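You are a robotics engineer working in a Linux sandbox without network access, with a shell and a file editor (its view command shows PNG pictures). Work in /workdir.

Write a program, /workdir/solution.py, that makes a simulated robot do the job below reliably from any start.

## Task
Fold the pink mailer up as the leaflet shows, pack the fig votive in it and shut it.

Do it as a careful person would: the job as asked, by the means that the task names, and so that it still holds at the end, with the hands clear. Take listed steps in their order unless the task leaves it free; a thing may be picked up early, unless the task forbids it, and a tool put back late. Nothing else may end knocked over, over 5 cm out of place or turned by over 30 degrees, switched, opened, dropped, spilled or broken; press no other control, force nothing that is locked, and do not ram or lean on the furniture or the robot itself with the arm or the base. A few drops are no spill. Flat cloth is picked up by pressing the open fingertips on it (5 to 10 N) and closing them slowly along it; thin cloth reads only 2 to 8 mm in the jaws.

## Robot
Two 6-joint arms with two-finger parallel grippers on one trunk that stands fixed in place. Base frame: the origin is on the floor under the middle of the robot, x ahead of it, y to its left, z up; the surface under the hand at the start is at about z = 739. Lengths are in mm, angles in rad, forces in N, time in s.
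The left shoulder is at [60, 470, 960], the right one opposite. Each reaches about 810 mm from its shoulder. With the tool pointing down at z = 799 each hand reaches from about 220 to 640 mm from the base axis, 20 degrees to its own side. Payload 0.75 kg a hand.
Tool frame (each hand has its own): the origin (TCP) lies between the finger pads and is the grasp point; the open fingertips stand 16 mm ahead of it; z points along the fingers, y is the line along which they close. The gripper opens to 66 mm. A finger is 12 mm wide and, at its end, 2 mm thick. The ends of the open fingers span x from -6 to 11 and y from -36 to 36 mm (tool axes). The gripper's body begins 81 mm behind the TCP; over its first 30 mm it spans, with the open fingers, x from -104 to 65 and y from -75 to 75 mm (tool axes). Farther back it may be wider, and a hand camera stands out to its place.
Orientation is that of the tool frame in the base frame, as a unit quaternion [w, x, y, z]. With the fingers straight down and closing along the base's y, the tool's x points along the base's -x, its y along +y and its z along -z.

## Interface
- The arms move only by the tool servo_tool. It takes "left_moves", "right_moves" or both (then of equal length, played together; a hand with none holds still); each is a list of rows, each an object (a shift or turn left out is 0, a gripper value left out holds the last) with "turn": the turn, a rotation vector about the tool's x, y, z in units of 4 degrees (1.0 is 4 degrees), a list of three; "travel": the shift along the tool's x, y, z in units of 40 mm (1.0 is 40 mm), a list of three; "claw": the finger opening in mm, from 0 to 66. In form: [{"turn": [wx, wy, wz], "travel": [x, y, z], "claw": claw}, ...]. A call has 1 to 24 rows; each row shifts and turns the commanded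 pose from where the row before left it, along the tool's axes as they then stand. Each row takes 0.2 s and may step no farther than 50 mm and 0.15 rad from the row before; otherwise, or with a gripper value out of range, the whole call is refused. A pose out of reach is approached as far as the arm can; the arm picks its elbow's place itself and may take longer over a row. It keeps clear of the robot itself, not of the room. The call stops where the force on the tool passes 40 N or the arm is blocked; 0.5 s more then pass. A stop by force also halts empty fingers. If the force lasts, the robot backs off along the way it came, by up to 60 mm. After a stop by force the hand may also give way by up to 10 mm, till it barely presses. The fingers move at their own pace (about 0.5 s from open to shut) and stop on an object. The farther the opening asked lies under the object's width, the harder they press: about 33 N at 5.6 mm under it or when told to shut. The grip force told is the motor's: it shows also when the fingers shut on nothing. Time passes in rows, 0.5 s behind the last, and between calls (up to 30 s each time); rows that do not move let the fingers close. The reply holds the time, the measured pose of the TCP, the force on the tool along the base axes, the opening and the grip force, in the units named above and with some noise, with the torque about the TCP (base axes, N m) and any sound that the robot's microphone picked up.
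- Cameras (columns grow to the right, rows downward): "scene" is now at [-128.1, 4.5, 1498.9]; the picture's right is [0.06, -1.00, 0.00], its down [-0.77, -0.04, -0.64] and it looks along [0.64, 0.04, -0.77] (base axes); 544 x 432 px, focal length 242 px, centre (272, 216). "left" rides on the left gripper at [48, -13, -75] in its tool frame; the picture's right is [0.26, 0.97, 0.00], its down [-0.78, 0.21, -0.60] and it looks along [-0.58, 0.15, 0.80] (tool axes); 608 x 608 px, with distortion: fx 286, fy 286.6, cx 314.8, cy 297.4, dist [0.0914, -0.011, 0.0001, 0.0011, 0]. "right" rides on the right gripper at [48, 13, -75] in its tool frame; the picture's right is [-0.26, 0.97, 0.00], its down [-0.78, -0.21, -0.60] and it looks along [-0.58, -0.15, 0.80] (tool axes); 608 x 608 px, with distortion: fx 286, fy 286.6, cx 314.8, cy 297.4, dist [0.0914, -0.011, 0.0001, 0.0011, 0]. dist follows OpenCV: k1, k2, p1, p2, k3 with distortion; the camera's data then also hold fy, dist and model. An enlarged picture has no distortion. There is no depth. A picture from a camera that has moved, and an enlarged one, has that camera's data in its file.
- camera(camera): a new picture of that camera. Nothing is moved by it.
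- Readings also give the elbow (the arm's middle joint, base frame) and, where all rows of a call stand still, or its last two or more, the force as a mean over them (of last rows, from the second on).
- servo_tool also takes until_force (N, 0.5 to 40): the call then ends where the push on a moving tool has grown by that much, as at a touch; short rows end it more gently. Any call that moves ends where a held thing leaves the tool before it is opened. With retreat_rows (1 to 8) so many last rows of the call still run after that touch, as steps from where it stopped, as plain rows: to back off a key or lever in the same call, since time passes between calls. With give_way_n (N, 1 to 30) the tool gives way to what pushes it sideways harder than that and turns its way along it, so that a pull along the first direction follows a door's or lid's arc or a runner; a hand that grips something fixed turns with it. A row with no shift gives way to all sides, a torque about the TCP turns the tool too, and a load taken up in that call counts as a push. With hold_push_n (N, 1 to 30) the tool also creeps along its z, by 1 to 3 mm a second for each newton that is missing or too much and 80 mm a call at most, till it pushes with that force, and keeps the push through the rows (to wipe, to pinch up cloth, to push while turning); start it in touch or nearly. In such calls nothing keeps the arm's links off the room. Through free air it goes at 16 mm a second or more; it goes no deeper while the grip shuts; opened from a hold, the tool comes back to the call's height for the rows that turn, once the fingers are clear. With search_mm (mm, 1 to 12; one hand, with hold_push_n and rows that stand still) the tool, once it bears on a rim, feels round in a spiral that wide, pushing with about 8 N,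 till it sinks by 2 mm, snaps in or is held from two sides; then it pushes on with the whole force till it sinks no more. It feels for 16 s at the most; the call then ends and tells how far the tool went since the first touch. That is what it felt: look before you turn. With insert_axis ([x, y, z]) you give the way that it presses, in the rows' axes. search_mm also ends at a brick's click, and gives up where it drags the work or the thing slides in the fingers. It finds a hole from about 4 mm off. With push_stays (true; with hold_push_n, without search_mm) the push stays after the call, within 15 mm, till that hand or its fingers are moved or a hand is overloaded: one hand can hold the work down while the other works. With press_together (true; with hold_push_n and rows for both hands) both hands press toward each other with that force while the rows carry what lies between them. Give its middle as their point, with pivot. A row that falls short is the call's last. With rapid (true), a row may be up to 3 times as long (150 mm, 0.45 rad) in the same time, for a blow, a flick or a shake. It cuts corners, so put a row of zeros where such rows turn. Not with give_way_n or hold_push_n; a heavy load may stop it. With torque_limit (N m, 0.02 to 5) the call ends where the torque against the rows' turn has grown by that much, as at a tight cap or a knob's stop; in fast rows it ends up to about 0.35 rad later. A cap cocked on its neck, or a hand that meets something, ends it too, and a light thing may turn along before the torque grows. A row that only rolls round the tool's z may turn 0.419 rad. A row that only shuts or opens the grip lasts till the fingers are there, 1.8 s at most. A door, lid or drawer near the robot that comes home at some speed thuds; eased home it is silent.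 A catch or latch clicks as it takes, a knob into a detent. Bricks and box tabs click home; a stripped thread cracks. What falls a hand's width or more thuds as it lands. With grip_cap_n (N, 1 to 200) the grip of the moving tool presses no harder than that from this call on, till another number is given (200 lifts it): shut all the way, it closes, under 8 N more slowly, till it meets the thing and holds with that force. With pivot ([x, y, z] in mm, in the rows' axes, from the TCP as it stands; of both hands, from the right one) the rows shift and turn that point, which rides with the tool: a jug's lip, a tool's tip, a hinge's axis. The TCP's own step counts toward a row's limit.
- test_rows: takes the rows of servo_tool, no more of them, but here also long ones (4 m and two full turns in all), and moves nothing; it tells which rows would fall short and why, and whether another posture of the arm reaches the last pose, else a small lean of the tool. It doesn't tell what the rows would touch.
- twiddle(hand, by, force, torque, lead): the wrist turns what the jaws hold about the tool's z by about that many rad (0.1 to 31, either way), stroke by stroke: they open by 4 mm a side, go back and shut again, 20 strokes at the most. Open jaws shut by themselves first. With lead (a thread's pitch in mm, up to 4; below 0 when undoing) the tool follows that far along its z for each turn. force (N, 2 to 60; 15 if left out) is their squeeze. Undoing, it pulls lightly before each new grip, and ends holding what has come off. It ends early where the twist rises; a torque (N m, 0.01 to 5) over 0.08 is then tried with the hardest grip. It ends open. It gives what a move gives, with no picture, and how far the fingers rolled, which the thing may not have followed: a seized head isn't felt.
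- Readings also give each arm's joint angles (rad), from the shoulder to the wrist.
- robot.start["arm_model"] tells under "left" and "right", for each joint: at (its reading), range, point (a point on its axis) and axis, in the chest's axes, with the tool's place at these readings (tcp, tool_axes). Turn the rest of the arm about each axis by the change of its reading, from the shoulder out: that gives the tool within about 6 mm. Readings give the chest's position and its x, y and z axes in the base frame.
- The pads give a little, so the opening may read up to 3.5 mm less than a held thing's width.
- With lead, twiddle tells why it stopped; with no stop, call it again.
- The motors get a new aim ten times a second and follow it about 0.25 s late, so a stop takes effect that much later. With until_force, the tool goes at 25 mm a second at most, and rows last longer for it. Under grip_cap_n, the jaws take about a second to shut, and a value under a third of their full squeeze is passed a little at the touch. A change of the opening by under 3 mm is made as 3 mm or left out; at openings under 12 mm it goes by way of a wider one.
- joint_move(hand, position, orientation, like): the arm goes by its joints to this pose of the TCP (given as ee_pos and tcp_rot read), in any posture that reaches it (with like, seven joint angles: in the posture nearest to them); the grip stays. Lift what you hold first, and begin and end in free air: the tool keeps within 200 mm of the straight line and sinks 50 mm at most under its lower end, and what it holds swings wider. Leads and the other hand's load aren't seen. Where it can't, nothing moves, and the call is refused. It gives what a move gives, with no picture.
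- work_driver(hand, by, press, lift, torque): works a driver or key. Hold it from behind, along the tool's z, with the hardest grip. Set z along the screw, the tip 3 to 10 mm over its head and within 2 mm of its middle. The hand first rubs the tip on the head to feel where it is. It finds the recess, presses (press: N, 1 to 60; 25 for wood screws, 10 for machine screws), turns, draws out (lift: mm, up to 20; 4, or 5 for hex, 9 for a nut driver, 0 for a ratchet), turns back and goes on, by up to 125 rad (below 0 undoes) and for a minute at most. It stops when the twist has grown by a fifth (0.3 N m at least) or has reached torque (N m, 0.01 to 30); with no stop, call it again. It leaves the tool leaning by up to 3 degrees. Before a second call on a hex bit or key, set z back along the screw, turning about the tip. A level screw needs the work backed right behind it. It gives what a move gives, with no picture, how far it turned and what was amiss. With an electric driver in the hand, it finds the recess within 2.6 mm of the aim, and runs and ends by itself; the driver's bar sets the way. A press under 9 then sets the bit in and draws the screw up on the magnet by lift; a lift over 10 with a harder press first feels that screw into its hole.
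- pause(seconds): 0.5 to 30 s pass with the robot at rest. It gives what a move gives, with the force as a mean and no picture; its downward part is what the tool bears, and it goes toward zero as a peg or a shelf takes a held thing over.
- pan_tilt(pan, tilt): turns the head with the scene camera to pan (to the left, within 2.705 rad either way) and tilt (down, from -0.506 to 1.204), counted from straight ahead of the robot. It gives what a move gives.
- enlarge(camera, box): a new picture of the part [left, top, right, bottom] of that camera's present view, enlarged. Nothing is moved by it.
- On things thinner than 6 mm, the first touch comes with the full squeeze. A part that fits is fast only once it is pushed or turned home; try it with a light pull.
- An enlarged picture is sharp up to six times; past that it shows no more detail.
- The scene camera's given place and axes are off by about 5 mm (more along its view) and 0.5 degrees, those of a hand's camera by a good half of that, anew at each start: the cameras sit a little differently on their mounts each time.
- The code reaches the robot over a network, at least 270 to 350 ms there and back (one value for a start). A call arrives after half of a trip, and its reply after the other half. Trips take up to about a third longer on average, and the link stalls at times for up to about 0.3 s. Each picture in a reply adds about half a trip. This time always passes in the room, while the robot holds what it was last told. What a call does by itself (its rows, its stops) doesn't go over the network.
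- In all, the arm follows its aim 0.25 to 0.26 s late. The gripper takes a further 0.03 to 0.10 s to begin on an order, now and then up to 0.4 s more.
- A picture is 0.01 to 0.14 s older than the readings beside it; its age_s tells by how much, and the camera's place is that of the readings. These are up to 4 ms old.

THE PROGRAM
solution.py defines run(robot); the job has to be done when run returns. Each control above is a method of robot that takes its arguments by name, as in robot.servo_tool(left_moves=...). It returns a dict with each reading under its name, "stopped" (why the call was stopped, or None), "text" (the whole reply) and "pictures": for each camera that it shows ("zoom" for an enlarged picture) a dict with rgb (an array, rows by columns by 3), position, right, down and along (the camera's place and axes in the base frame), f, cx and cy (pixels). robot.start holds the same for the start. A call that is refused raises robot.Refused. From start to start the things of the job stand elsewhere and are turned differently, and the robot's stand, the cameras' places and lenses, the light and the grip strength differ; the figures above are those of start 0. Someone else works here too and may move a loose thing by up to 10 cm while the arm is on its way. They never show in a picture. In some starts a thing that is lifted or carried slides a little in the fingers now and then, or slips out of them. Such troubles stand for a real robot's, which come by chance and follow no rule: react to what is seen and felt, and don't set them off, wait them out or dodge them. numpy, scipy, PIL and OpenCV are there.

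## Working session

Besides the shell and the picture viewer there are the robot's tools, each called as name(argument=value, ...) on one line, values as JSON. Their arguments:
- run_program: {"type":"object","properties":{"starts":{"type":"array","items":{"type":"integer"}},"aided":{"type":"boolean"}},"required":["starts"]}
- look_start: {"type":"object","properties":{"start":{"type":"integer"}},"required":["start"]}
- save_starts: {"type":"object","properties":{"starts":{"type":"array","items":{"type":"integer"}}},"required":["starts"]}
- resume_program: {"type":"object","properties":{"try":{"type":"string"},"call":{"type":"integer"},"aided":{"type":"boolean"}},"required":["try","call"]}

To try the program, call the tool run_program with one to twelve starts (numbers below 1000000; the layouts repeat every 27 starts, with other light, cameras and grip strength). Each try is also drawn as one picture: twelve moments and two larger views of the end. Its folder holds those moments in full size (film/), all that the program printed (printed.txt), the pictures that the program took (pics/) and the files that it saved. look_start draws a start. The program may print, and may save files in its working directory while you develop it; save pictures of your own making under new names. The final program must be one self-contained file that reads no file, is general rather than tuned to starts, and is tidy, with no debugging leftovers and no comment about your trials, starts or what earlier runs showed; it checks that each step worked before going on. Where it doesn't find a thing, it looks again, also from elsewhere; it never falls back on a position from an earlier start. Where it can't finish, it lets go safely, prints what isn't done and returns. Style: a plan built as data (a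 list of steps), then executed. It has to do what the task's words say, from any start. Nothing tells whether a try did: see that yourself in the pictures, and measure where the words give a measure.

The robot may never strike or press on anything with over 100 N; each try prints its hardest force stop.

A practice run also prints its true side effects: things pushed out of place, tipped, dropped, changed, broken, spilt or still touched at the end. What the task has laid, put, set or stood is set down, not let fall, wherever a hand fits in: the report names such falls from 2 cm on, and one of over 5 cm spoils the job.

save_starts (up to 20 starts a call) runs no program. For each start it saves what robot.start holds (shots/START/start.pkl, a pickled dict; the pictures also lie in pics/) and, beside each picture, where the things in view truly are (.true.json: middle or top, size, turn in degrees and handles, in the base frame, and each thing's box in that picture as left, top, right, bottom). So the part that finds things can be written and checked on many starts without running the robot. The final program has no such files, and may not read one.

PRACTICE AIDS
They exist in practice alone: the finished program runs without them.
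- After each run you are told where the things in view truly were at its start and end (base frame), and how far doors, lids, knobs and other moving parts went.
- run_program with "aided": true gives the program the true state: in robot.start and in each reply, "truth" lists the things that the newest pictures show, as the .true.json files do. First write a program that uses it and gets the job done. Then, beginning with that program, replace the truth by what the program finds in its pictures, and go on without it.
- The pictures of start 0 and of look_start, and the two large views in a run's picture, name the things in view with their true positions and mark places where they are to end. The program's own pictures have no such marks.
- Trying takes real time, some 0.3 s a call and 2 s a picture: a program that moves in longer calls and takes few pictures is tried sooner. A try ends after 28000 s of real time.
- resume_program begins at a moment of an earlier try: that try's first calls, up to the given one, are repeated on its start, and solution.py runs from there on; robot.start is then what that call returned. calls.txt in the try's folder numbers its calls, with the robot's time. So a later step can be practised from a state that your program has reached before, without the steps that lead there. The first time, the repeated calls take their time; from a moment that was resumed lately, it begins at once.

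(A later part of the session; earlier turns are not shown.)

```bash
cd /workdir; ls src dev; wc -l src/* dev/*; cat src/a_geometry.py src/b_arm.py
```

```text
dev:
an10.py
an11.py
an12.py
an13.py
an14.py
an15.py
an3.py
an4.py
an5.py
an6.py
an7.py
an8.py
an9.py
arm.py
armlib.py
base.py
body.py
build.py
cal0.py
cal1.py
cal2.py
cal3.py
cal4.py
cal_s0.py
calc.pkl
calo.py
calviews.pkl
col.py
ctl.py
dry.py
dry2.py
e1.py
e10.py
e11.py
e12.py
e13.py
e2.py
e3.py
e4.py
e5.py
e6.py
e7.py
e8.py
e9.py
exp.py
fing.py
fingX.pkl
fit0.py
harness.py
k.py
kin.py
mk.sh
ov.py
plan2.py
selcal.py
sheet.py
t1.py
t2.py
t3.py
t4.py
thawk.py
tl.py
tl2.py
v.py
views.pkl
vis.py
x1.py
x2.py
x3.py
x4.py
x5.py

src:
a_geometry.py
b_arm.py
c_sight.py
d_job.py
d_setup.py
e_steps.py
f_sides.py
g_votive.py
h_lid.py
p_plan.py
      141 src/a_geometry.py
      268 src/b_arm.py
      184 src/c_sight.py
      198 src/d_job.py
       92 src/d_setup.py
      139 src/e_steps.py
      148 src/f_sides.py
       72 src/g_votive.py
      133 src/h_lid.py
       36 src/p_plan.py
       12 dev/an10.py
        8 dev/an11.py
       16 dev/an12.py
       26 dev/an13.py
       21 dev/an14.py
        7 dev/an15.py
       14 dev/an3.py
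       17 dev/an4.py
       26 dev/an5.py
       37 dev/an6.py
       14 dev/an7.py
       45 dev/an8.py
       33 dev/an9.py
       35 dev/arm.py
       78 dev/armlib.py
       43 dev/base.py
       30 dev/body.py
       14 dev/build.py
       43 dev/cal0.py
       22 dev/cal1.py
       29 dev/cal2.py
       25 dev/cal3.py
       20 dev/cal4.py
        1 dev/cal_s0.py
      203 dev/calc.pkl
       35 dev/calo.py
    24846 dev/calviews.pkl
       49 dev/col.py
      103 dev/ctl.py
       25 dev/dry.py
       85 dev/dry2.py
       38 dev/e1.py
       17 dev/e10.py
       29 dev/e11.py
       28 dev/e12.py
       25 dev/e13.py
       18 dev/e2.py
       24 dev/e3.py
       28 dev/e4.py
       25 dev/e5.py
       20 dev/e6.py
       16 dev/e7.py
       17 dev/e8.py
       29 dev/e9.py
       38 dev/exp.py
       53 dev/fing.py
       14 dev/fingX.pkl
       56 dev/fit0.py
      122 dev/harness.py
       21 dev/k.py
       28 dev/kin.py
        1 dev/mk.sh
       17 dev/ov.py
       12 dev/plan2.py
       39 dev/selcal.py
       10 dev/sheet.py
        5 dev/t1.py
       11 dev/t2.py
        9 dev/t3.py
       16 dev/t4.py
       14 dev/thawk.py
       11 dev/tl.py
       19 dev/tl2.py
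       27 dev/v.py
   278777 dev/views.pkl
       21 dev/vis.py
       17 dev/x1.py
       13 dev/x2.py
        9 dev/x3.py
       18 dev/x4.py
        9 dev/x5.py
   307074 total
"""Folds the pink mailer, packs the fig votive in it and shuts it.

The mailer's frame has its origin under the middle of its floor, u to the right, v toward the lid and z up.
Moves for one side are written for the right side and mirrored for the left.
Lengths are in mm, forces in N, couples in N m, and angles in degrees except for the arms' joints.
"""
import copy
import re
from collections import namedtuple

import cv2
import numpy as np
from scipy.ndimage import gaussian_filter, map_coordinates
from scipy.optimize import least_squares
from scipy.spatial.transform import Rotation


class Failed(Exception):
    """A step could not be done."""


# ---------------------------------------------------------------- geometry

U, V, Z = np.eye(3)
NONE = np.zeros(3)
SIGN = {'left': -1, 'right': 1}
OTHER = {'left': 'right', 'right': 'left'}
inv, norm = np.linalg.inv, np.linalg.norm


def sin(degrees):
    return np.sin(np.radians(degrees))


def cos(degrees):
    return np.cos(np.radians(degrees))


def unit(vector):
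    return np.asarray(vector, float) / norm(vector)


def pose(position=NONE, axes=np.eye(3)):
    T = np.eye(4)
    T[:3, :3], T[:3, 3] = axes, position
    return T


def spun(vector):
    """The rotation matrix of a rotation vector (rad)."""
    return cv2.Rodrigues(np.array(vector, float))[0]


def spin_of(axes):
    """The rotation vector (rad) of a rotation matrix."""
    return Rotation.from_matrix(axes).as_rotvec()


def turn(axis, degrees, point=NONE):
    """The motion that turns about an axis through a point."""
    R = spun(unit(axis) * np.radians(degrees))
    return pose(point - R @ point, R)


def moved(T, points):
    return np.asarray(points, float) @ T[:3, :3].T + T[:3, 3]


def between(A, B, part):
    return pose(A[:3, 3] + (B[:3, 3] - A[:3, 3]) * part, A[:3, :3] @ spun(spin_of(A[:3, :3].T @ B[:3, :3]) * part))


def apart(A, B):
    """The distance (mm) and the angle (rad) between two poses."""
    return norm(A[:3, 3] - B[:3, 3]), norm(spin_of(A[:3, :3].T @ B[:3, :3]))


def hand_at(position, along, camera, point=NONE):
    """The pose with the fingers pointing `along`, the camera on the side `camera`, and `point` of the tip at `position`."""
    z = unit(along)
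    y = unit(np.cross(z, camera))
    R = np.column_stack([np.cross(y, z), y, z])
    return pose(position - R @ point, R)


def span(first, last, step):
    """Evenly spaced values from first to last, both included, no farther apart than step."""
    return np.linspace(first, last, int(np.ceil(abs(last - first) / step)) + 1)


# ---------------------------------------------------------------- the mailer

CARD = 3.0
WALL_V, WALL_RISE, LID_V, TUCK_V = 56.5, 58.2, 115.7, 225.4
EAR_U, WING_U, OUTER_U, TOP_U, INNER_U, END_U = 84.9, 77.1, 88.3, 147.4, 154.1, 212.0
Panel = namedtuple('Panel', 'parent point axis outline')


def die_cut():
    """The panels of the flat blank, parents first: the crease that joins each to its parent, and its outline."""
    def whole(half):
        return half + [(-u, v) for u, v in half[::-1]]

    def panel(parent, u, v, axis, outline):
        points = np.array([(*corner, CARD / 2) for corner in outline])
        counterclockwise = np.cross(points, np.roll(points, -1, axis=0))[:, 2].sum() > 0
        return Panel(parent, np.array([u, v, CARD / 2]), axis, points if counterclockwise else points[::-1])

    rim = WALL_V + WALL_RISE
    ear = [(EAR_U, 59.5), (133.5, 59.5), (137, 63), (137, 98), (112, 112.5), (EAR_U, 114)]
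    wing = [(WING_U, 118), (90, 119), (103, 128), (127, 163), (127, 201), (WING_U, 218)]
    panels = {
        'floor': panel(None, 0, 0, U, whole([(OUTER_U, -WALL_V), (OUTER_U, WALL_V)])),
        'front wall': panel('floor', 0, -WALL_V, -U, whole([(EAR_U, -rim), (EAR_U, -WALL_V)])),
        'back wall': panel('floor', 0, WALL_V, U, whole([(EAR_U, WALL_V), (EAR_U, LID_V)])),
        'lid': panel('back wall', 0, LID_V, U, whole([(WING_U, LID_V), (WING_U, TUCK_V)])),
        'tuck flap': panel('lid', 0, TUCK_V, U, whole([(73, TUCK_V), (73, 258), (70, 268), (62, 276), (52, 278)])),
    }
    for side, s in SIGN.items():
        for name, parent, u, outline in [
                ('front ear', 'front wall', EAR_U, [(u, -v) for u, v in ear]),
                ('back ear', 'back wall', EAR_U, ear),
                ('lid wing', 'lid', WING_U, wing),
                ('outer wall', 'floor', OUTER_U, [(OUTER_U, -58), (TOP_U, -58), (TOP_U, 58), (OUTER_U, 58)]),
                ('wall top', f'{side} outer wall', TOP_U, [(TOP_U, -54), (INNER_U, -54), (INNER_U, 54), (TOP_U, 54)]),
                ('inner wall', f'{side} wall top', INNER_U, [(INNER_U, -54), (END_U, -51), (END_U, 51), (INNER_U, 54)])]:
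            panels[f'{side} {name}'] = panel(parent, s * u, 0, -s * V, [(s * a, b) for a, b in outline])
    return panels


PANELS = die_cut()


def folded(angles):
    """Where each panel is, as a motion from its place in the flat blank."""
    places = {}
    for name, panel in PANELS.items():
        places[name] = places.get(panel.parent, np.eye(4)) @ turn(panel.axis, angles.get(name, 0), panel.point)
    return places


# ---------------------------------------------------------------- the arms

JOINTS = [0, 1, 3, 4, 5, 6]
STIFFNESS = np.array([43, 265, 227, 78, 37, 10.4])      # N m/rad
TIP = pose([3.7, 0, 16])                                # between the fingertips, in the tool's frame
STIR = np.array([1, 1, 1, 2, 2, 3]) * 1e-3              # the least step that is asked of a joint
# The robot keeps these balls round the hand (middle and radius) away from the trunk's upper front edge (x, z).
HULL = np.array([[0, 35, 10, 66], [0, -35, 10, 66], [6, 39, -41, 83], [6, -39, -41, 83], [9, -34, -93, 103]])
TRUNK_EDGE = np.array([121, 801])
# Where the tip is to be, the opening, and the force (at a point in the tip's frame) and couple that it is to exert.
Aim = namedtuple('Aim', 'pose claw force point couple', defaults=(None, NONE, NONE, NONE))


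def tool_pose(reply, hand):
    w, x, y, z = reply[f'{hand}_tcp_rot']
    return pose(reply[f'{hand}_ee_pos'], Rotation.from_quat([x, y, z, w]).as_matrix())


def camera_pose(picture):
    axes = np.column_stack([picture[axis] for axis in ('right', 'down', 'along')])
    return pose(picture['position'], spun(spin_of(axes)))


class Linkage:
    """The kinematics of one arm, from the robot's own arm model."""

    def __init__(self, start, hand):
        model = start['arm_model'][hand]
        chest = pose(start['chest position'], spun(spin_of(np.transpose(start['chest axes']))))
        self.at, self.range = np.array(model['at'])[JOINTS], np.array(model['range'])[JOINTS]
        self.axes = np.array([unit(chest[:3, :3] @ axis) for axis in np.array(model['axis'])[JOINTS]])
        self.points = moved(chest, np.array(model['point'])[JOINTS])
        self.tool = chest @ pose(model['tcp'], spun(spin_of(np.transpose(model['tool_axes']))))

    def chain(self, q):
        """The tool's pose, and each joint's axis and a point on it."""
        R, shift, axes, points = np.eye(3), NONE, [], []
        for angle, axis, point in zip(q - self.at, self.axes, self.points):
            axes.append(R @ axis)
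            points.append(R @ point + shift)
            R = R @ spun(axis * angle)
            shift = points[-1] - R @ point
        return pose(shift, R) @ self.tool, np.array(axes), np.array(points)

    def forward(self, q):
        return self.chain(q)[0]

    def inverse(self, T, q):
        """The joint angles near q that reach T, and what is left of the error."""
        for _ in range(40):
            tool, axes, points = self.chain(q)
            error = np.r_[T[:3, 3] - tool[:3, 3], 200 * spin_of(T[:3, :3] @ tool[:3, :3].T)]
            if norm(error) < 0.02:
                break
            J = np.hstack([np.cross(axes, tool[:3, 3] - points), 200 * axes]).T
            step = np.linalg.solve(J.T @ J + 25 * np.eye(6), J.T @ error)
            q = np.clip(q + step * min(1, 0.4 / abs(step).max()), *self.range.T)
        return q, norm(error)

    def weight(self, q):
        """The torque of gravity on each joint, from rough masses of the links."""
        tool, axes, points = self.chain(q)
        middles = np.vstack([(points[1:5] + points[2:6]) / 2, moved(tool, [-20, 0, -100])])
        loads = np.outer([0.8, 0.8, 0.4, 0.12, 0.6], -0.00981 * Z)
        return np.array([np.cross(middles - points[j], loads)[max(j - 1, 0):].sum(0) @ axes[j] for j in range(6)])


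class Arm:
    """One arm: where its tip truly is, and the command that brings its soft, rubbing joints to an aim."""

    def __init__(self, start, hand):
        self.hand, self.links = hand, Linkage(start, hand)
        self.offsets, self.stand = np.zeros(6), np.eye(4)
        self.mount = self.told_mount = inv(tool_pose(start, hand)) @ camera_pose(start['pictures'][hand])
        self.read(start)
        self.command = tool_pose(start, hand)
        self.slacken()
        self.first_weight = self.links.weight(self.q)
        # Each joint rests off its command by a constant, a share of its load and a lag behind its last motion.
        self.lag = np.array([[0, 0, 2.5], [0, 3, 21], [0, 0, 8], [0, 0, 3.5], [0, 0, 4], [0, 0, 4]]) * 1e-3
        doubt = np.array([[3, 0, 1], [8, 1, 3], [8, 1, 3], [5, 0, 1.5], [5, 3, 1.5], [5, 0, 1.5]]) * 1e-3
        self.lag_doubt = np.array([np.diag(row ** 2) for row in doubt])

    def slacken(self):
        """Aims at where the arm is."""
        self.wanted, self.asked, self.heading = self.q.copy(), self.q.copy(), np.zeros(6)
        self.aim = Aim(self.tip(), float(np.clip(self.gap, 0, 66)))

    def read(self, reply):
        """Takes the readings; the tool's pose is finer than the joint angles, so it refines them."""
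        q = np.array(reply[f'{self.hand}_joint angles'])[JOINTS]
        tool, axes, points = self.links.chain(q)
        told = tool_pose(reply, self.hand)
        J = np.hstack([np.cross(axes, tool[:3, 3] - points) / 0.2, axes / 0.0012]).T
        error = np.r_[(told - tool)[:3, 3] / 0.2, spin_of(told[:3, :3] @ tool[:3, :3].T) / 0.0012]
        self.q = q + np.linalg.solve(J.T @ J + np.eye(6) / 0.001 ** 2, J.T @ error)
        self.force = np.array(reply[f'{self.hand}_wrist_force'])
        self.gap, self.grip = reply[f'{self.hand}_finger_gap'], reply[f'{self.hand}_grasp_force']

    def tip(self, q=None):
        return self.stand @ self.links.forward((self.q if q is None else q) + self.offsets) @ TIP

    def camera(self, q=None):
        return self.tip(q) @ inv(TIP) @ self.mount

    def joints_for(self, T, near):
        q, error = self.links.inverse(inv(self.stand) @ T @ inv(TIP), near + self.offsets)
        return q - self.offsets if error < 1.5 else None

    def route(self, poses):
        """The best posture for following the poses: its margin to what hinders the arm, and its first joint angles."""
        balls = np.array([moved(inv(self.stand) @ T @ inv(TIP), HULL[:, :3] * [1, -SIGN[self.hand], 1]) for T in poses])
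        trunk = (np.hypot(*np.maximum(balls[..., ::2] - TRUNK_EDGE, 0).T).T - HULL[:, 3]).min()
        best = -np.inf, None
        for pitch, roll in [(1.2, 0), (1.2, -2), (1.2, 2), (-0.9, 0), (-0.9, -2), (-0.9, 2)]:
            qs = [np.array([0.8, 0.4, 1.4, 0, pitch, roll])]
            for T in poses:
                qs.append(self.joints_for(T, qs[-1]))
                if qs[-1] is None:
                    break
            else:
                qs = np.array(qs[1:])
                room = np.minimum(qs - self.links.range[:, 0], self.links.range[:, 1] - qs) * [1, 2.5, 1, 1, 1, 1]
                margin = min(room.min(), abs(qs[:, 4]).min(), trunk / 50, 0.55)
                margin -= 0.02 * (abs(np.diff(qs, axis=0)).sum() + norm(qs[0] - self.q)) + 0.1 * max(abs(qs[:, 3]).max() - 1.6, 0)
                best = max(best, (margin, qs[0]), key=lambda entry: entry[0])
        return best

    def lag_terms(self, q, heading):
        return np.column_stack([np.ones(6), self.links.weight(q) - self.first_weight, -heading])

    def lead(self, q, heading):
        return q - (self.lag_terms(q, heading) * self.lag).sum(1)

    def learn(self, before):
        """Refines the lag of the joints that have just moved in free air."""
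        terms = self.lag_terms(self.q, self.heading)
        self.lag_doubt[:, 0, 0] += 0.0007 ** 2
        for j in np.flatnonzero(((self.q - before) * self.heading > 0.002) & (abs(self.q - self.wanted) < 0.03)):
            doubt, h = self.lag_doubt[j], terms[j]
            gain = doubt @ h / (h @ doubt @ h + 0.003 ** 2)
            self.lag[j] += gain * (self.q[j] - self.asked[j] - h @ self.lag[j])
            self.lag_doubt[j] = doubt - np.outer(gain, h @ doubt)

    def give(self, q, aim):
        """How far the joints give under the aim's load."""
        tool, axes, points = self.links.chain(q + self.offsets)
        levers = np.cross(axes, moved(tool @ TIP, aim.point) - points) / 1000
        return (levers @ aim.force + axes @ aim.couple) / STIFFNESS

    def order(self, aim, q=None):
        """The command (pose and opening) for an aim."""
        q = self.joints_for(aim.pose, self.wanted) if q is None else q
        if q is None:
            raise Failed(f'the {self.hand} hand cannot reach its work')
        stirs = abs(q - self.wanted) > STIR
        self.heading[stirs], self.wanted[stirs] = np.sign(q - self.wanted)[stirs], q[stirs]
        self.asked[stirs] = self.lead(q, self.heading)[stirs]
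        self.aim = aim
        return self.links.forward(self.asked + self.give(q, aim)), aim.claw

    def nudge(self):
        """Changes the command so as to make up for what the joints have fallen short."""
        short = self.wanted - self.q
        off = abs(short) > 1.5 * STIR
        onward = off & (np.sign(short) == self.heading)
        self.asked[onward] += 1.1 * short[onward]
        self.asked[off & ~onward] = self.lead(self.wanted, np.sign(short))[off & ~onward]
        self.heading[off] = np.sign(short[off])
        return self.order(self.aim, self.wanted.copy())

    def row(self, goal, claw):
        distance, angle = apart(self.command, goal)
        goal = between(self.command, goal, min(1, 49 / max(distance, 1e-9), 0.147 / max(angle, 1e-9)))
        step, self.command = inv(self.command) @ goal, goal
        return {'travel': (step[:3, 3] / 40).tolist(), 'turn': (np.degrees(spin_of(step[:3, :3])) / 4).tolist(),
                'claw': float(claw)}


class Rig:
    """Both arms, moved together."""

    def __init__(self, robot):
        self.robot = robot
        self.arms = {hand: Arm(robot.start, hand) for hand in SIGN}
        self.clicks = 0

    def take(self, reply):
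        for arm in self.arms.values():
            arm.read(reply)
        self.clicks += str(reply.get('heard')).count('click')
        return reply

    def wait(self, seconds):
        for part in np.diff(span(0, seconds, 30)):
            self.take(self.robot.pause(seconds=float(part)))

    def send(self, orders, **options):
        """Plays a list of commands for each hand. A card that shifts in the jaws stops a call, but not the move."""
        stops = 0
        while any(orders.values()):
            rows = {f'{hand}_moves': [self.arms[hand].row(*order) for order in orders[hand][:24]] for hand in orders}
            reply = self.take(self.robot.servo_tool(**rows, **options))
            done = 24
            short = [float(mm) + 100 * float(rad) for mm, rad in re.findall(r'by ([\d.]+) mm and ([\d.]+) rad', reply['text'])]
            if reply['stopped'] or 'out of reach' in reply['text'] and max(short, default=np.inf) > 8:
                stops += 1
                for hand in orders:
                    self.arms[hand].command = tool_pose(reply, hand)
                if stops > 4 or 'left the tool' not in (reply['stopped'] or ''):
                    raise Failed(reply['stopped'] or 'a hand fell short of its aim')
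                done = int(re.search(r'row (\d+)', reply['stopped'])[1]) - 1
            orders = {hand: rest[done:] for hand, rest in orders.items()}

    def move(self, ways, step=20, bend=6, rest=1, **options):
        """Takes each hand through its aims, in rows of at most `step` mm and `bend` degrees."""
        orders = {hand: [] for hand in ways}
        for aims in zip(*ways.values()):
            legs, rows = [], 1
            for hand, new in zip(ways, aims):
                old = self.arms[hand].aim
                distance, angle = apart(old.pose, new.pose)
                rows = max(rows, distance / step, np.degrees(angle) / bend, norm(new.force - old.force) / 3)
                legs.append((hand, old, new._replace(claw=old.claw) if new.claw is None else new))
            for part in span(0, 1, 1 / rows)[1:]:
                for hand, old, new in legs:
                    rest_of_aim = [a + (b - a) * part for a, b in zip(old[1:], new[1:])]
                    orders[hand].append(self.arms[hand].order(Aim(between(old.pose, new.pose, part), *rest_of_aim)))
        self.send({hand: rows + rows[-1:] * rest for hand, rows in orders.items()}, **options)

    def glide(self, hand, aims, within=None, **pace):
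        """Moves a hand in free air; with `within`, it is then brought that near its aim."""
        arm = self.arms[hand]
        before = arm.q.copy()
        self.move({hand: aims}, **pace)
        arm.learn(before)
        for _ in range(3 if within else 0):
            if not within < apart(arm.aim.pose, arm.tip())[0] < 12:
                break
            before = arm.q.copy()
            self.send({hand: [arm.nudge()] * 2})
            arm.learn(before)

    def swing(self, hand, aim, then=()):
        """Takes a hand by its joints to an aim, in a posture from which it can go on through the aims `then`.

        Tells whether the robot found a way there."""
        arm = self.arms[hand]
        q = arm.route([aim.pose] + [later.pose for later in then])[1]
        if q is None:
            return False
        if aim.claw is not None and abs(aim.claw - arm.aim.claw) > 1:
            arm.aim = arm.aim._replace(claw=aim.claw)
            self.send({hand: [(arm.command, aim.claw)]})
        before, kept = arm.q.copy(), copy.deepcopy(vars(arm))
        arm.command, _ = arm.order(aim._replace(claw=arm.aim.claw), q)
        x, y, z, w = Rotation.from_matrix(arm.command[:3, :3]).as_quat().tolist()
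        try:
            reply = self.take(self.robot.joint_move(hand=hand, position=arm.command[:3, 3].tolist(),
                                                    orientation=[w, x, y, z], like=np.insert(q, 2, 0).tolist()))
        except self.robot.Refused:
            vars(arm).update(kept)
            return False
        if reply['stopped']:
            arm.command = tool_pose(reply, hand)
            raise Failed(reply['stopped'])
        arm.learn(before)
        return True
```

```bash
cd /workdir; cat src/c_sight.py src/d_job.py
```

```text
# ---------------------------------------------------------------- seeing the mailer

Slab = namedtuple('Slab', 'normals levels pink points tangents')
# Points on the visible edges: their panels, their places and directions in the flat blank, and the side that is pink.
Edges = namedtuple('Edges', 'panels points tangents sides')


def slab(name):
    """A panel as a solid: its bounding planes, which of them are printed pink, and points along its edges."""
    outline = PANELS[name].outline
    creases = [panel for other, panel in PANELS.items() if panel.parent and name in (other, panel.parent)]
    normals, levels, pink, points, tangents = [Z, -Z], [CARD, 0], [True, True], [], []
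    for a, b in zip(outline, np.roll(outline, -1, axis=0)):
        along = unit(b - a)
        normals.append(np.cross(along, Z))
        levels.append(a @ normals[-1])
        pink.append(any(norm(np.cross([a - crease.point, b - crease.point], crease.axis)) < 0.1 for crease in creases))
        for distance in np.arange(2, norm(b - a) - 1.5, 4):
            points += [a + distance * along + face * CARD / 2 * Z for face in (-1, 1)]
            tangents += [along, along]
    return Slab(*map(np.array, (normals, levels, pink, points, tangents)))


SLABS = {name: slab(name) for name in PANELS}


def cast(places, eye, targets):
    """For the rays from the eye through the targets: the part of the way at which they meet the card, and if it is pink."""
    nearest, pink = np.full(len(targets), np.inf), np.zeros(len(targets), bool)
    for name, T in places.items():
        normals = SLABS[name].normals @ T[:3, :3].T
        pace = (targets - eye) @ normals.T + 1e-9
        meets = (SLABS[name].levels + normals @ (T[:3, 3] - eye)) / pace
        entries = np.where(pace < 0, meets, 0)
        hit = entries.max(1) < np.minimum(np.where(pace > 0, meets, np.inf).min(1), nearest)
        nearest[hit], pink[hit] = entries[hit].max(1), SLABS[name].pink[entries[hit].argmax(1)]
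    return nearest, pink


def adjust(misses, x, doubt, scale):
    """A step of least squares that heeds no misses far over `scale`; x is known to be near zero within `doubt`."""
    miss = misses(x)
    J = np.column_stack([(misses(x + 0.01 * change) - miss) / 0.01 for change in np.diag(doubt)])
    step = np.zeros(len(x))
    for wider in (4, 3, 2, 1.5, 1, 1, 1):
        weighted = J.T / (1 + ((miss + J @ step) / (wider * scale)) ** 2) / (2 * scale) ** 2
        step = np.linalg.solve(weighted @ J + np.eye(len(x)), -weighted @ miss - x / doubt)
    return x + step * doubt


def shifted(x):
    """The pose of a shift and a rotation vector in degrees."""
    return pose(x[:3], spun(np.radians(x[3:6])))


class View:
    """A picture without distortion, and the pose of its camera."""

    def __init__(self, picture, correction=np.eye(4)):
        self.camera = correction @ camera_pose(picture)
        self.focal = np.array([picture['f'], picture.get('fy') or picture['f']])
        self.centre = np.array([picture['cx'], picture['cy']]) - 0.5
        rgb = np.float32(picture['rgb'])
        if picture.get('dist') is not None:
            rgb = cv2.undistort(rgb, np.vstack([np.c_[np.diag(self.focal), self.centre], Z]), np.array(picture['dist']))
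        self.rgb = cv2.GaussianBlur(rgb, (0, 0), 0.7)
        red, green, blue = self.rgb.transpose(2, 0, 1)
        tint = 0.7 * red + 0.3 * blue - green
        card = (tint > 0.2 * green) & (green > 0.45 * red) & (red > 90)
        light, full = (np.percentile(green[card], 75), np.median(tint[card])) if card.sum() > 300 else (150, 55)
        self.pink = np.clip(tint / full, 0, 1.1)
        dark = np.uint8((green < 0.45 * light) & (self.pink < 0.4))
        self.hidden = np.float32(cv2.dilate(cv2.morphologyEx(dark, cv2.MORPH_OPEN, np.ones((6, 6))), np.ones((7, 7))))

    def pixels(self, points, camera=None):
        seen = moved(inv(self.camera if camera is None else camera), points)
        return self.centre + self.focal * seen[..., :2] / np.maximum(seen[..., 2:], 1)

    def on_level(self, pixels, z):
        """The points at height z that the pixels show."""
        rays = np.insert((pixels - self.centre) / self.focal, 2, 1, axis=-1) @ self.camera[:3, :3].T
        return self.camera[:3, 3] + rays * (z - self.camera[2, 3]) / rays[..., 2:]

    def edges(self, box, angles, panels=PANELS):
        """The edges of these panels at which the picture ought to go from pink to another colour."""
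        places, eye = {name: box @ T for name, T in folded(angles).items()}, self.camera[:3, 3]
        every = Edges(np.array([name for name in panels for _ in SLABS[name].points]),
                      *[np.vstack([SLABS[name][part] for name in panels]) for part in (3, 4)], None)
        points = located(every.panels, every.points, places)
        aside = np.cross(points - eye, located(every.panels, every.points + every.tangents, places) - points)
        aside *= (1.2 * norm(points - eye, axis=1) / self.focal[0] / norm(aside, axis=1))[:, None]
        free = (1 - cast(places, eye, points)[0]) * norm(points - eye, axis=1) < 1
        sides = 1 * cast(places, eye, points + aside)[1] - cast(places, eye, points - aside)[1]
        kept = free & (sides != 0)
        toward_pink = (self.pixels(points + aside) - self.pixels(points))[kept] * sides[kept, None]
        return Edges(*[part[kept] for part in every[:3]], toward_pink / norm(toward_pink, axis=1)[:, None])

    def steps(self, pixels, sides, width=1.5):
        """How strongly the picture turns pink toward `sides` at the pixels; NaN where the robot hides them."""
        pink, plain = (sample(self.pink, pixels + way * width * sides) for way in (1, -1))
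        return np.where(sample(self.hidden, pixels) < 0.5, pink - plain, np.nan)


def located(panels, points, places):
    """Where points of the flat blank's panels are."""
    result = np.empty_like(points)
    for name in set(panels):
        result[panels == name] = moved(places[name], points[panels == name])
    return result


def sample(image, pixels):
    return map_coordinates(image, [pixels[..., 1], pixels[..., 0]], order=1, cval=np.nan)


def edge_places(edges, box, angles):
    return moved(box, located(edges.panels, edges.points, folded(angles)))


def match(view, box, angles, window, panels=PANELS):
    """The edges that ought to show, the pixels within `window` at which they show best, and how strongly they do."""
    edges = view.edges(box, angles, panels)
    pixels, offsets = view.pixels(edge_places(edges, box, angles)), np.arange(-window, window + 0.1, 0.5)
    steps = view.steps(pixels[:, None] + offsets[:, None] * edges.sides[:, None], edges.sides[:, None])
    merit = np.nan_to_num(steps) * (1 - 0.4 * (offsets / window) ** 2)
    best, rows = merit[:, 1:-1].argmax(1) + 1, np.arange(len(pixels))
    before, peak, after = (np.nan_to_num(steps[rows, best + k]) for k in (-1, 0, 1))
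    offset = offsets[best] + np.clip(0.25 * (before - after) / np.minimum(before - 2 * peak + after, -1e-6), -0.5, 0.5)
    return edges, pixels + offset[:, None] * edges.sides, np.where(np.isnan(steps[:, len(offsets) // 2]), np.nan, peak)


def found_edges(view, box, angles, window):
    edges, pixels, steps = match(view, box, angles, window)
    return Edges(*[part[steps > 0.25] for part in edges]), pixels[steps > 0.25]


def evidence(steps):
    """What edges tell for a pose: each counts for it where it shows and against it where it does not."""
    return np.nansum(np.clip(steps, 0, 0.5) - 0.2, axis=-1)


def search_place(view, box, angles, reach, twist):
    """The box's place on the table, within `reach` mm and `twist` degrees, at which most of its edges show."""
    scale = view.focal[0] / norm(box[:3, 3] - view.camera[:3, 3])
    pace = max(reach / 14, 2 / scale)
    shifts = np.array([(x, y, 0) for x in span(-reach, reach, pace) for y in span(-reach, reach, pace)])
    blurred = copy.copy(view)
    blurred.pink, results = cv2.GaussianBlur(view.pink, (0, 0), 0.4 * pace * scale), []
    for yaw in span(-twist, twist, 0.4 * pace):
        turned = box @ turn(Z, yaw)
        edges = view.edges(turned, angles)
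        edges = Edges(*[part[::len(edges.panels) // 250 + 1] for part in edges])
        pixels = view.pixels(edge_places(edges, turned, angles) + shifts[:, None])
        merits = np.nansum(np.clip(blurred.steps(pixels, edges.sides, 0.7 * pace * scale), -0.3, 0.6), axis=1)
        results.append((merits.max() / len(edges.panels), pose(shifts[merits.argmax()]) @ turned))
    return max(results, key=lambda result: result[0])[1]


def search_crease(view, box, angles, panel, choices):
    """The angle of a crease at which the edges of its panel, and of what hangs on that, show best."""
    hanging = [panel]
    for name in PANELS:
        hanging += [name] * (PANELS[name].parent in hanging)
    return max(choices, key=lambda angle: evidence(match(view, box, {**angles, panel: angle}, 2.5, hanging)[2]))


def fit_mailer(view, box, angles, doubt, loose, windows=(8, 5, 3, 2)):
    """The pose and the angles that fit the edges best; `doubt` and `loose` tell how far off they may be."""
    def state(x):
        return box @ shifted(x), {**angles, **{name: angles[name] + change for name, change in zip(loose, x[6:])}}

    x = np.zeros(6 + len(loose))
    for window in windows:
        edges, pixels = found_edges(view, *state(x), window)
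        x = adjust(lambda x: ((view.pixels(edge_places(edges, *state(x))) - pixels) * edges.sides).sum(1),
                   x, np.r_[doubt, list(loose.values())], 0.3 + window / 8)
    return state(x)


def share_seen(view, box, angles, panels=PANELS):
    """How many of the panels' edge points lie in sight, and the share of them that show."""
    steps = match(view, box, angles, 2, panels)[2]
    count = np.isfinite(steps).sum()
    return count, (steps > 0.25).sum() / max(count, 1)
# ---------------------------------------------------------------- the job

TABLE = 741                                             # roughly; the pictures settle it
PARKED = hand_at([340, -380, 1020], [0.1, 0.1, -1], [-0.5, -0.8, 0])
RESTING = [8, 8, 0.1, 0.05, 0.05, 3]                    # how far off the pose of a mailer on the table may be


class Moved(Failed):
    """A thing is no longer where the hand was sent to."""


class Hand:
    """One hand, told in a frame of the work and as if for its right side."""

    def __init__(self, job, name, frame, side=None):
        self.job, self.rig, self.name, self.arm = job, job.rig, name, job.rig.arms[name]
        self.side = SIGN[side or name]
        self.frame = frame @ np.diag([self.side, 1, 1, 1])
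        self.mirror = np.diag([1, self.side, 1, 1])

    def placed(self, aims):
        R = self.frame[:3, :3]
        return [Aim(self.frame @ aim.pose @ self.mirror, aim.claw, R @ aim.force, self.mirror[:3, :3] @ aim.point,
                    self.side * R @ aim.couple) for aim in aims]

    def tip(self):
        return inv(self.frame) @ self.arm.tip() @ self.mirror

    def aimed(self):
        return inv(self.frame) @ self.arm.aim.pose @ self.mirror

    def move(self, *aims, **pace):
        self.rig.move({self.name: self.placed(aims)}, **pace)

    def glide(self, *aims, **pace):
        self.rig.glide(self.name, self.placed(aims), **pace)

    def swing(self, aim, *then):
        return self.rig.swing(self.name, *self.placed([aim]), self.placed(then))

    def jaws(self, claw, rows=3, **options):
        self.rig.send({self.name: [self.arm.order(self.arm.aim._replace(claw=claw))] * rows}, **options)

    def pinch(self, **options):
        self.jaws(0, **{'grip_cap_n': 200, **options})
        self.confirm_pinch()

    def confirm_pinch(self):
        if self.arm.gap > 5:
            self.jaws(0, rows=5)
        if not 0.8 < self.arm.gap < 5:
            raise Failed(f'the {self.name} hand does not hold the card')

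    def margin(self, poses):
        return self.arm.route([self.frame @ T @ self.mirror for T in poses])[0]

    def easiest(self, choices, poses_of):
        """The choice whose poses the arm follows with the most margin."""
        return max(choices, key=lambda choice: self.margin(poses_of(choice)))

    def approach(self, T, claw, back, then=()):
        """Brings the hand to `back` mm short of a pose, in a posture from which it can go on through `then`."""
        if not any(self.swing(Aim(backed(T, back + more), claw), Aim(T), *map(Aim, then)) for more in (0, 40, 90)):
            raise Failed(f'the {self.name} hand finds no way to its work')

    def reach(self, T, claw, back=80, then=(), within=1.5):
        """Brings the hand to a pose at the mailer, the last part along its fingers, once the mailer is seen to be still there."""
        self.approach(T, claw, back, then)
        self.glide(Aim(backed(T, min(back, 30))))
        self.job.confirm_place()
        self.glide(Aim(T), step=12, within=within)

    def leave(self, back=80):
        self.glide(Aim(backed(self.aimed(), back)))


def backed(T, distance):
    return T @ pose(-distance * Z)


def together(*ways, **pace):
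    """Moves two hands at once; each way is a hand and its aims."""
    ways[0][0].rig.move({hand.name: hand.placed(aims) for hand, aims in ways}, **pace)


def crease_moment(degrees, length=170):
    """The moment (N m) that it takes to bend a fresh crease of this length so far."""
    return np.sign(degrees) * 0.12 * np.radians(min(1.4 * abs(degrees), 0.42 * abs(degrees) + 22)) * length / 170


def level(box, z):
    return pose([*box[:2, 3], z], spun(Z * np.arctan2(box[1, 0], box[0, 0])))


class Job:
    """What is known of the work: the mailer's frame and the angles of its creases, and which hand holds it how."""

    def __init__(self, robot):
        self.rig = Rig(robot)
        self.box, self.first_place, self.angles = None, None, dict.fromkeys(PANELS, 0.0)
        self.fixed = set()
        self.hold = None
        self.overview, self.correction = None, np.eye(4)

    def hand(self, name, side=None):
        return Hand(self, name, self.box, side)

    def place(self, panel, **changed):
        return folded({**self.angles, **{name.replace('_', ' '): angle for name, angle in changed.items()}})[panel]

    def outlines(self):
        """Points along the edges of all panels as they stand."""
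        return np.vstack([moved(T, SLABS[name].points[::7]) for name, T in folded(self.angles).items()])

    def park(self, name):
        mirror = np.diag([1, SIGN[name], 1, 1])
        arm, T = self.rig.arms[name], mirror @ PARKED @ mirror
        if apart(arm.tip(), T)[0] > 40 and not any(self.rig.swing(name, Aim(pose(up * Z) @ T)) for up in (0, 50)):
            raise Failed(f'the {name} hand finds no way aside')

    def take_hold(self, hold):
        """Has the mailer held as told: by a function, a hand and what else the function takes; or not at all."""
        if hold != self.hold:
            hold[0](self, *hold[1:]) if hold else self.let_go()
            self.hold = hold

    def let_go(self):
        if self.hold:
            holder, self.hold = self.hand(self.hold[1]), None
            holder.move(Aim(holder.aimed(), 24), rest=2)
            holder.leave(70)
            self.park(holder.name)
            self.look()

    def back_off(self):
        """Opens both hands where they are and draws them away along their fingers."""
        for name in sorted(SIGN, key=lambda name: bool(self.hold) and name == self.hold[1]):
            hand = Hand(self, name, np.eye(4), 'right')
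            hand.arm.slacken()
            if hand.tip()[2, 3] < TABLE + 240:
                hand.jaws(min(max(hand.arm.gap + 12, 26), 66), grip_cap_n=200)
                hand.leave(70)
            self.park(name)
        self.hold = None

    def turn_head(self, pan, tilt):
        self.rig.take(self.rig.robot.pan_tilt(pan=pan, tilt=tilt))
        self.overview = View(self.rig.robot.camera(camera='scene')['pictures']['scene'], self.correction)

    def close_up(self, points, margin):
        """An enlarged picture from the head that shows the points with so many mm round them."""
        pixels, size = self.overview.pixels(points), np.array(self.overview.pink.shape[1::-1])
        margin *= self.overview.focal[0] / norm(np.mean(points, axis=0) - self.overview.camera[:3, 3])
        half = size * np.clip(((np.ptp(pixels, axis=0) / 2 + margin) / size).max(), 1 / 12, 1 / 2)
        middle = np.clip((pixels.min(0) + pixels.max(0)) / 2, half, size - half)
        box = np.round([*middle - half, *middle + half]).astype(int).tolist()
        return View(self.rig.robot.enlarge(camera='scene', box=box)['pictures']['zoom'], self.correction)

    def hand_view(self, name):
        self.rig.wait(0.5)
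        view = View(self.rig.robot.camera(camera=name)['pictures'][name])
        view.camera = self.rig.arms[name].camera()
        return view

    def measure(self, box, changed):
        """The mailer's pose near `box` and its angles in a new picture, or None if it does not show there."""
        view, angles = self.close_up(moved(box, self.outlines()), 30), dict(self.angles)
        for searching in (False, True):
            box = search_place(view, box, angles, 30, 10) if searching else box
            box = fit_mailer(view, box, angles, RESTING, self.slack(angles), (12, 8, 5))[0]
            for panel in changed:
                angles[panel] = search_crease(view, box, angles, panel, span(-40 * (panel == 'lid'), 130, 2.5))
            box, angles = fit_mailer(view, box, angles, RESTING, self.slack(angles), (6, 4, 3, 2))
            count, share = share_seen(view, box, angles)
            say(self, f'seen {count} {share:.2f}', seen=(box, angles))
            if count > 100 and share > 0.72:
                return level(box, self.box[2, 3]), angles

    def slack(self, angles):
        """By how many degrees each crease that is bent and free may have changed."""
        return {name: 4 for name in PANELS if abs(angles[name]) > 8 and name not in self.fixed}

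    def look(self, *changed):
        """Measures the mailer, and seeks the creases `changed` over their whole range; looks wider if it is gone."""
        found = self.measure(self.box, changed)
        for reach in (130, 220):
            if not found:
                view = self.close_up(moved(self.box, self.outlines()), reach)
                found = self.measure(search_place(view, self.box, self.angles, reach, 40), changed)
        if not found:
            raise Failed('the mailer is not to be seen as it ought to stand')
        self.box, self.angles = found

    def confirm_place(self):
        if not self.hold:
            found = self.measure(self.box, ())
            if not found or any(np.greater(apart(found[0], self.box), (5, 0.06))):
                raise Moved('the mailer has been moved')
```

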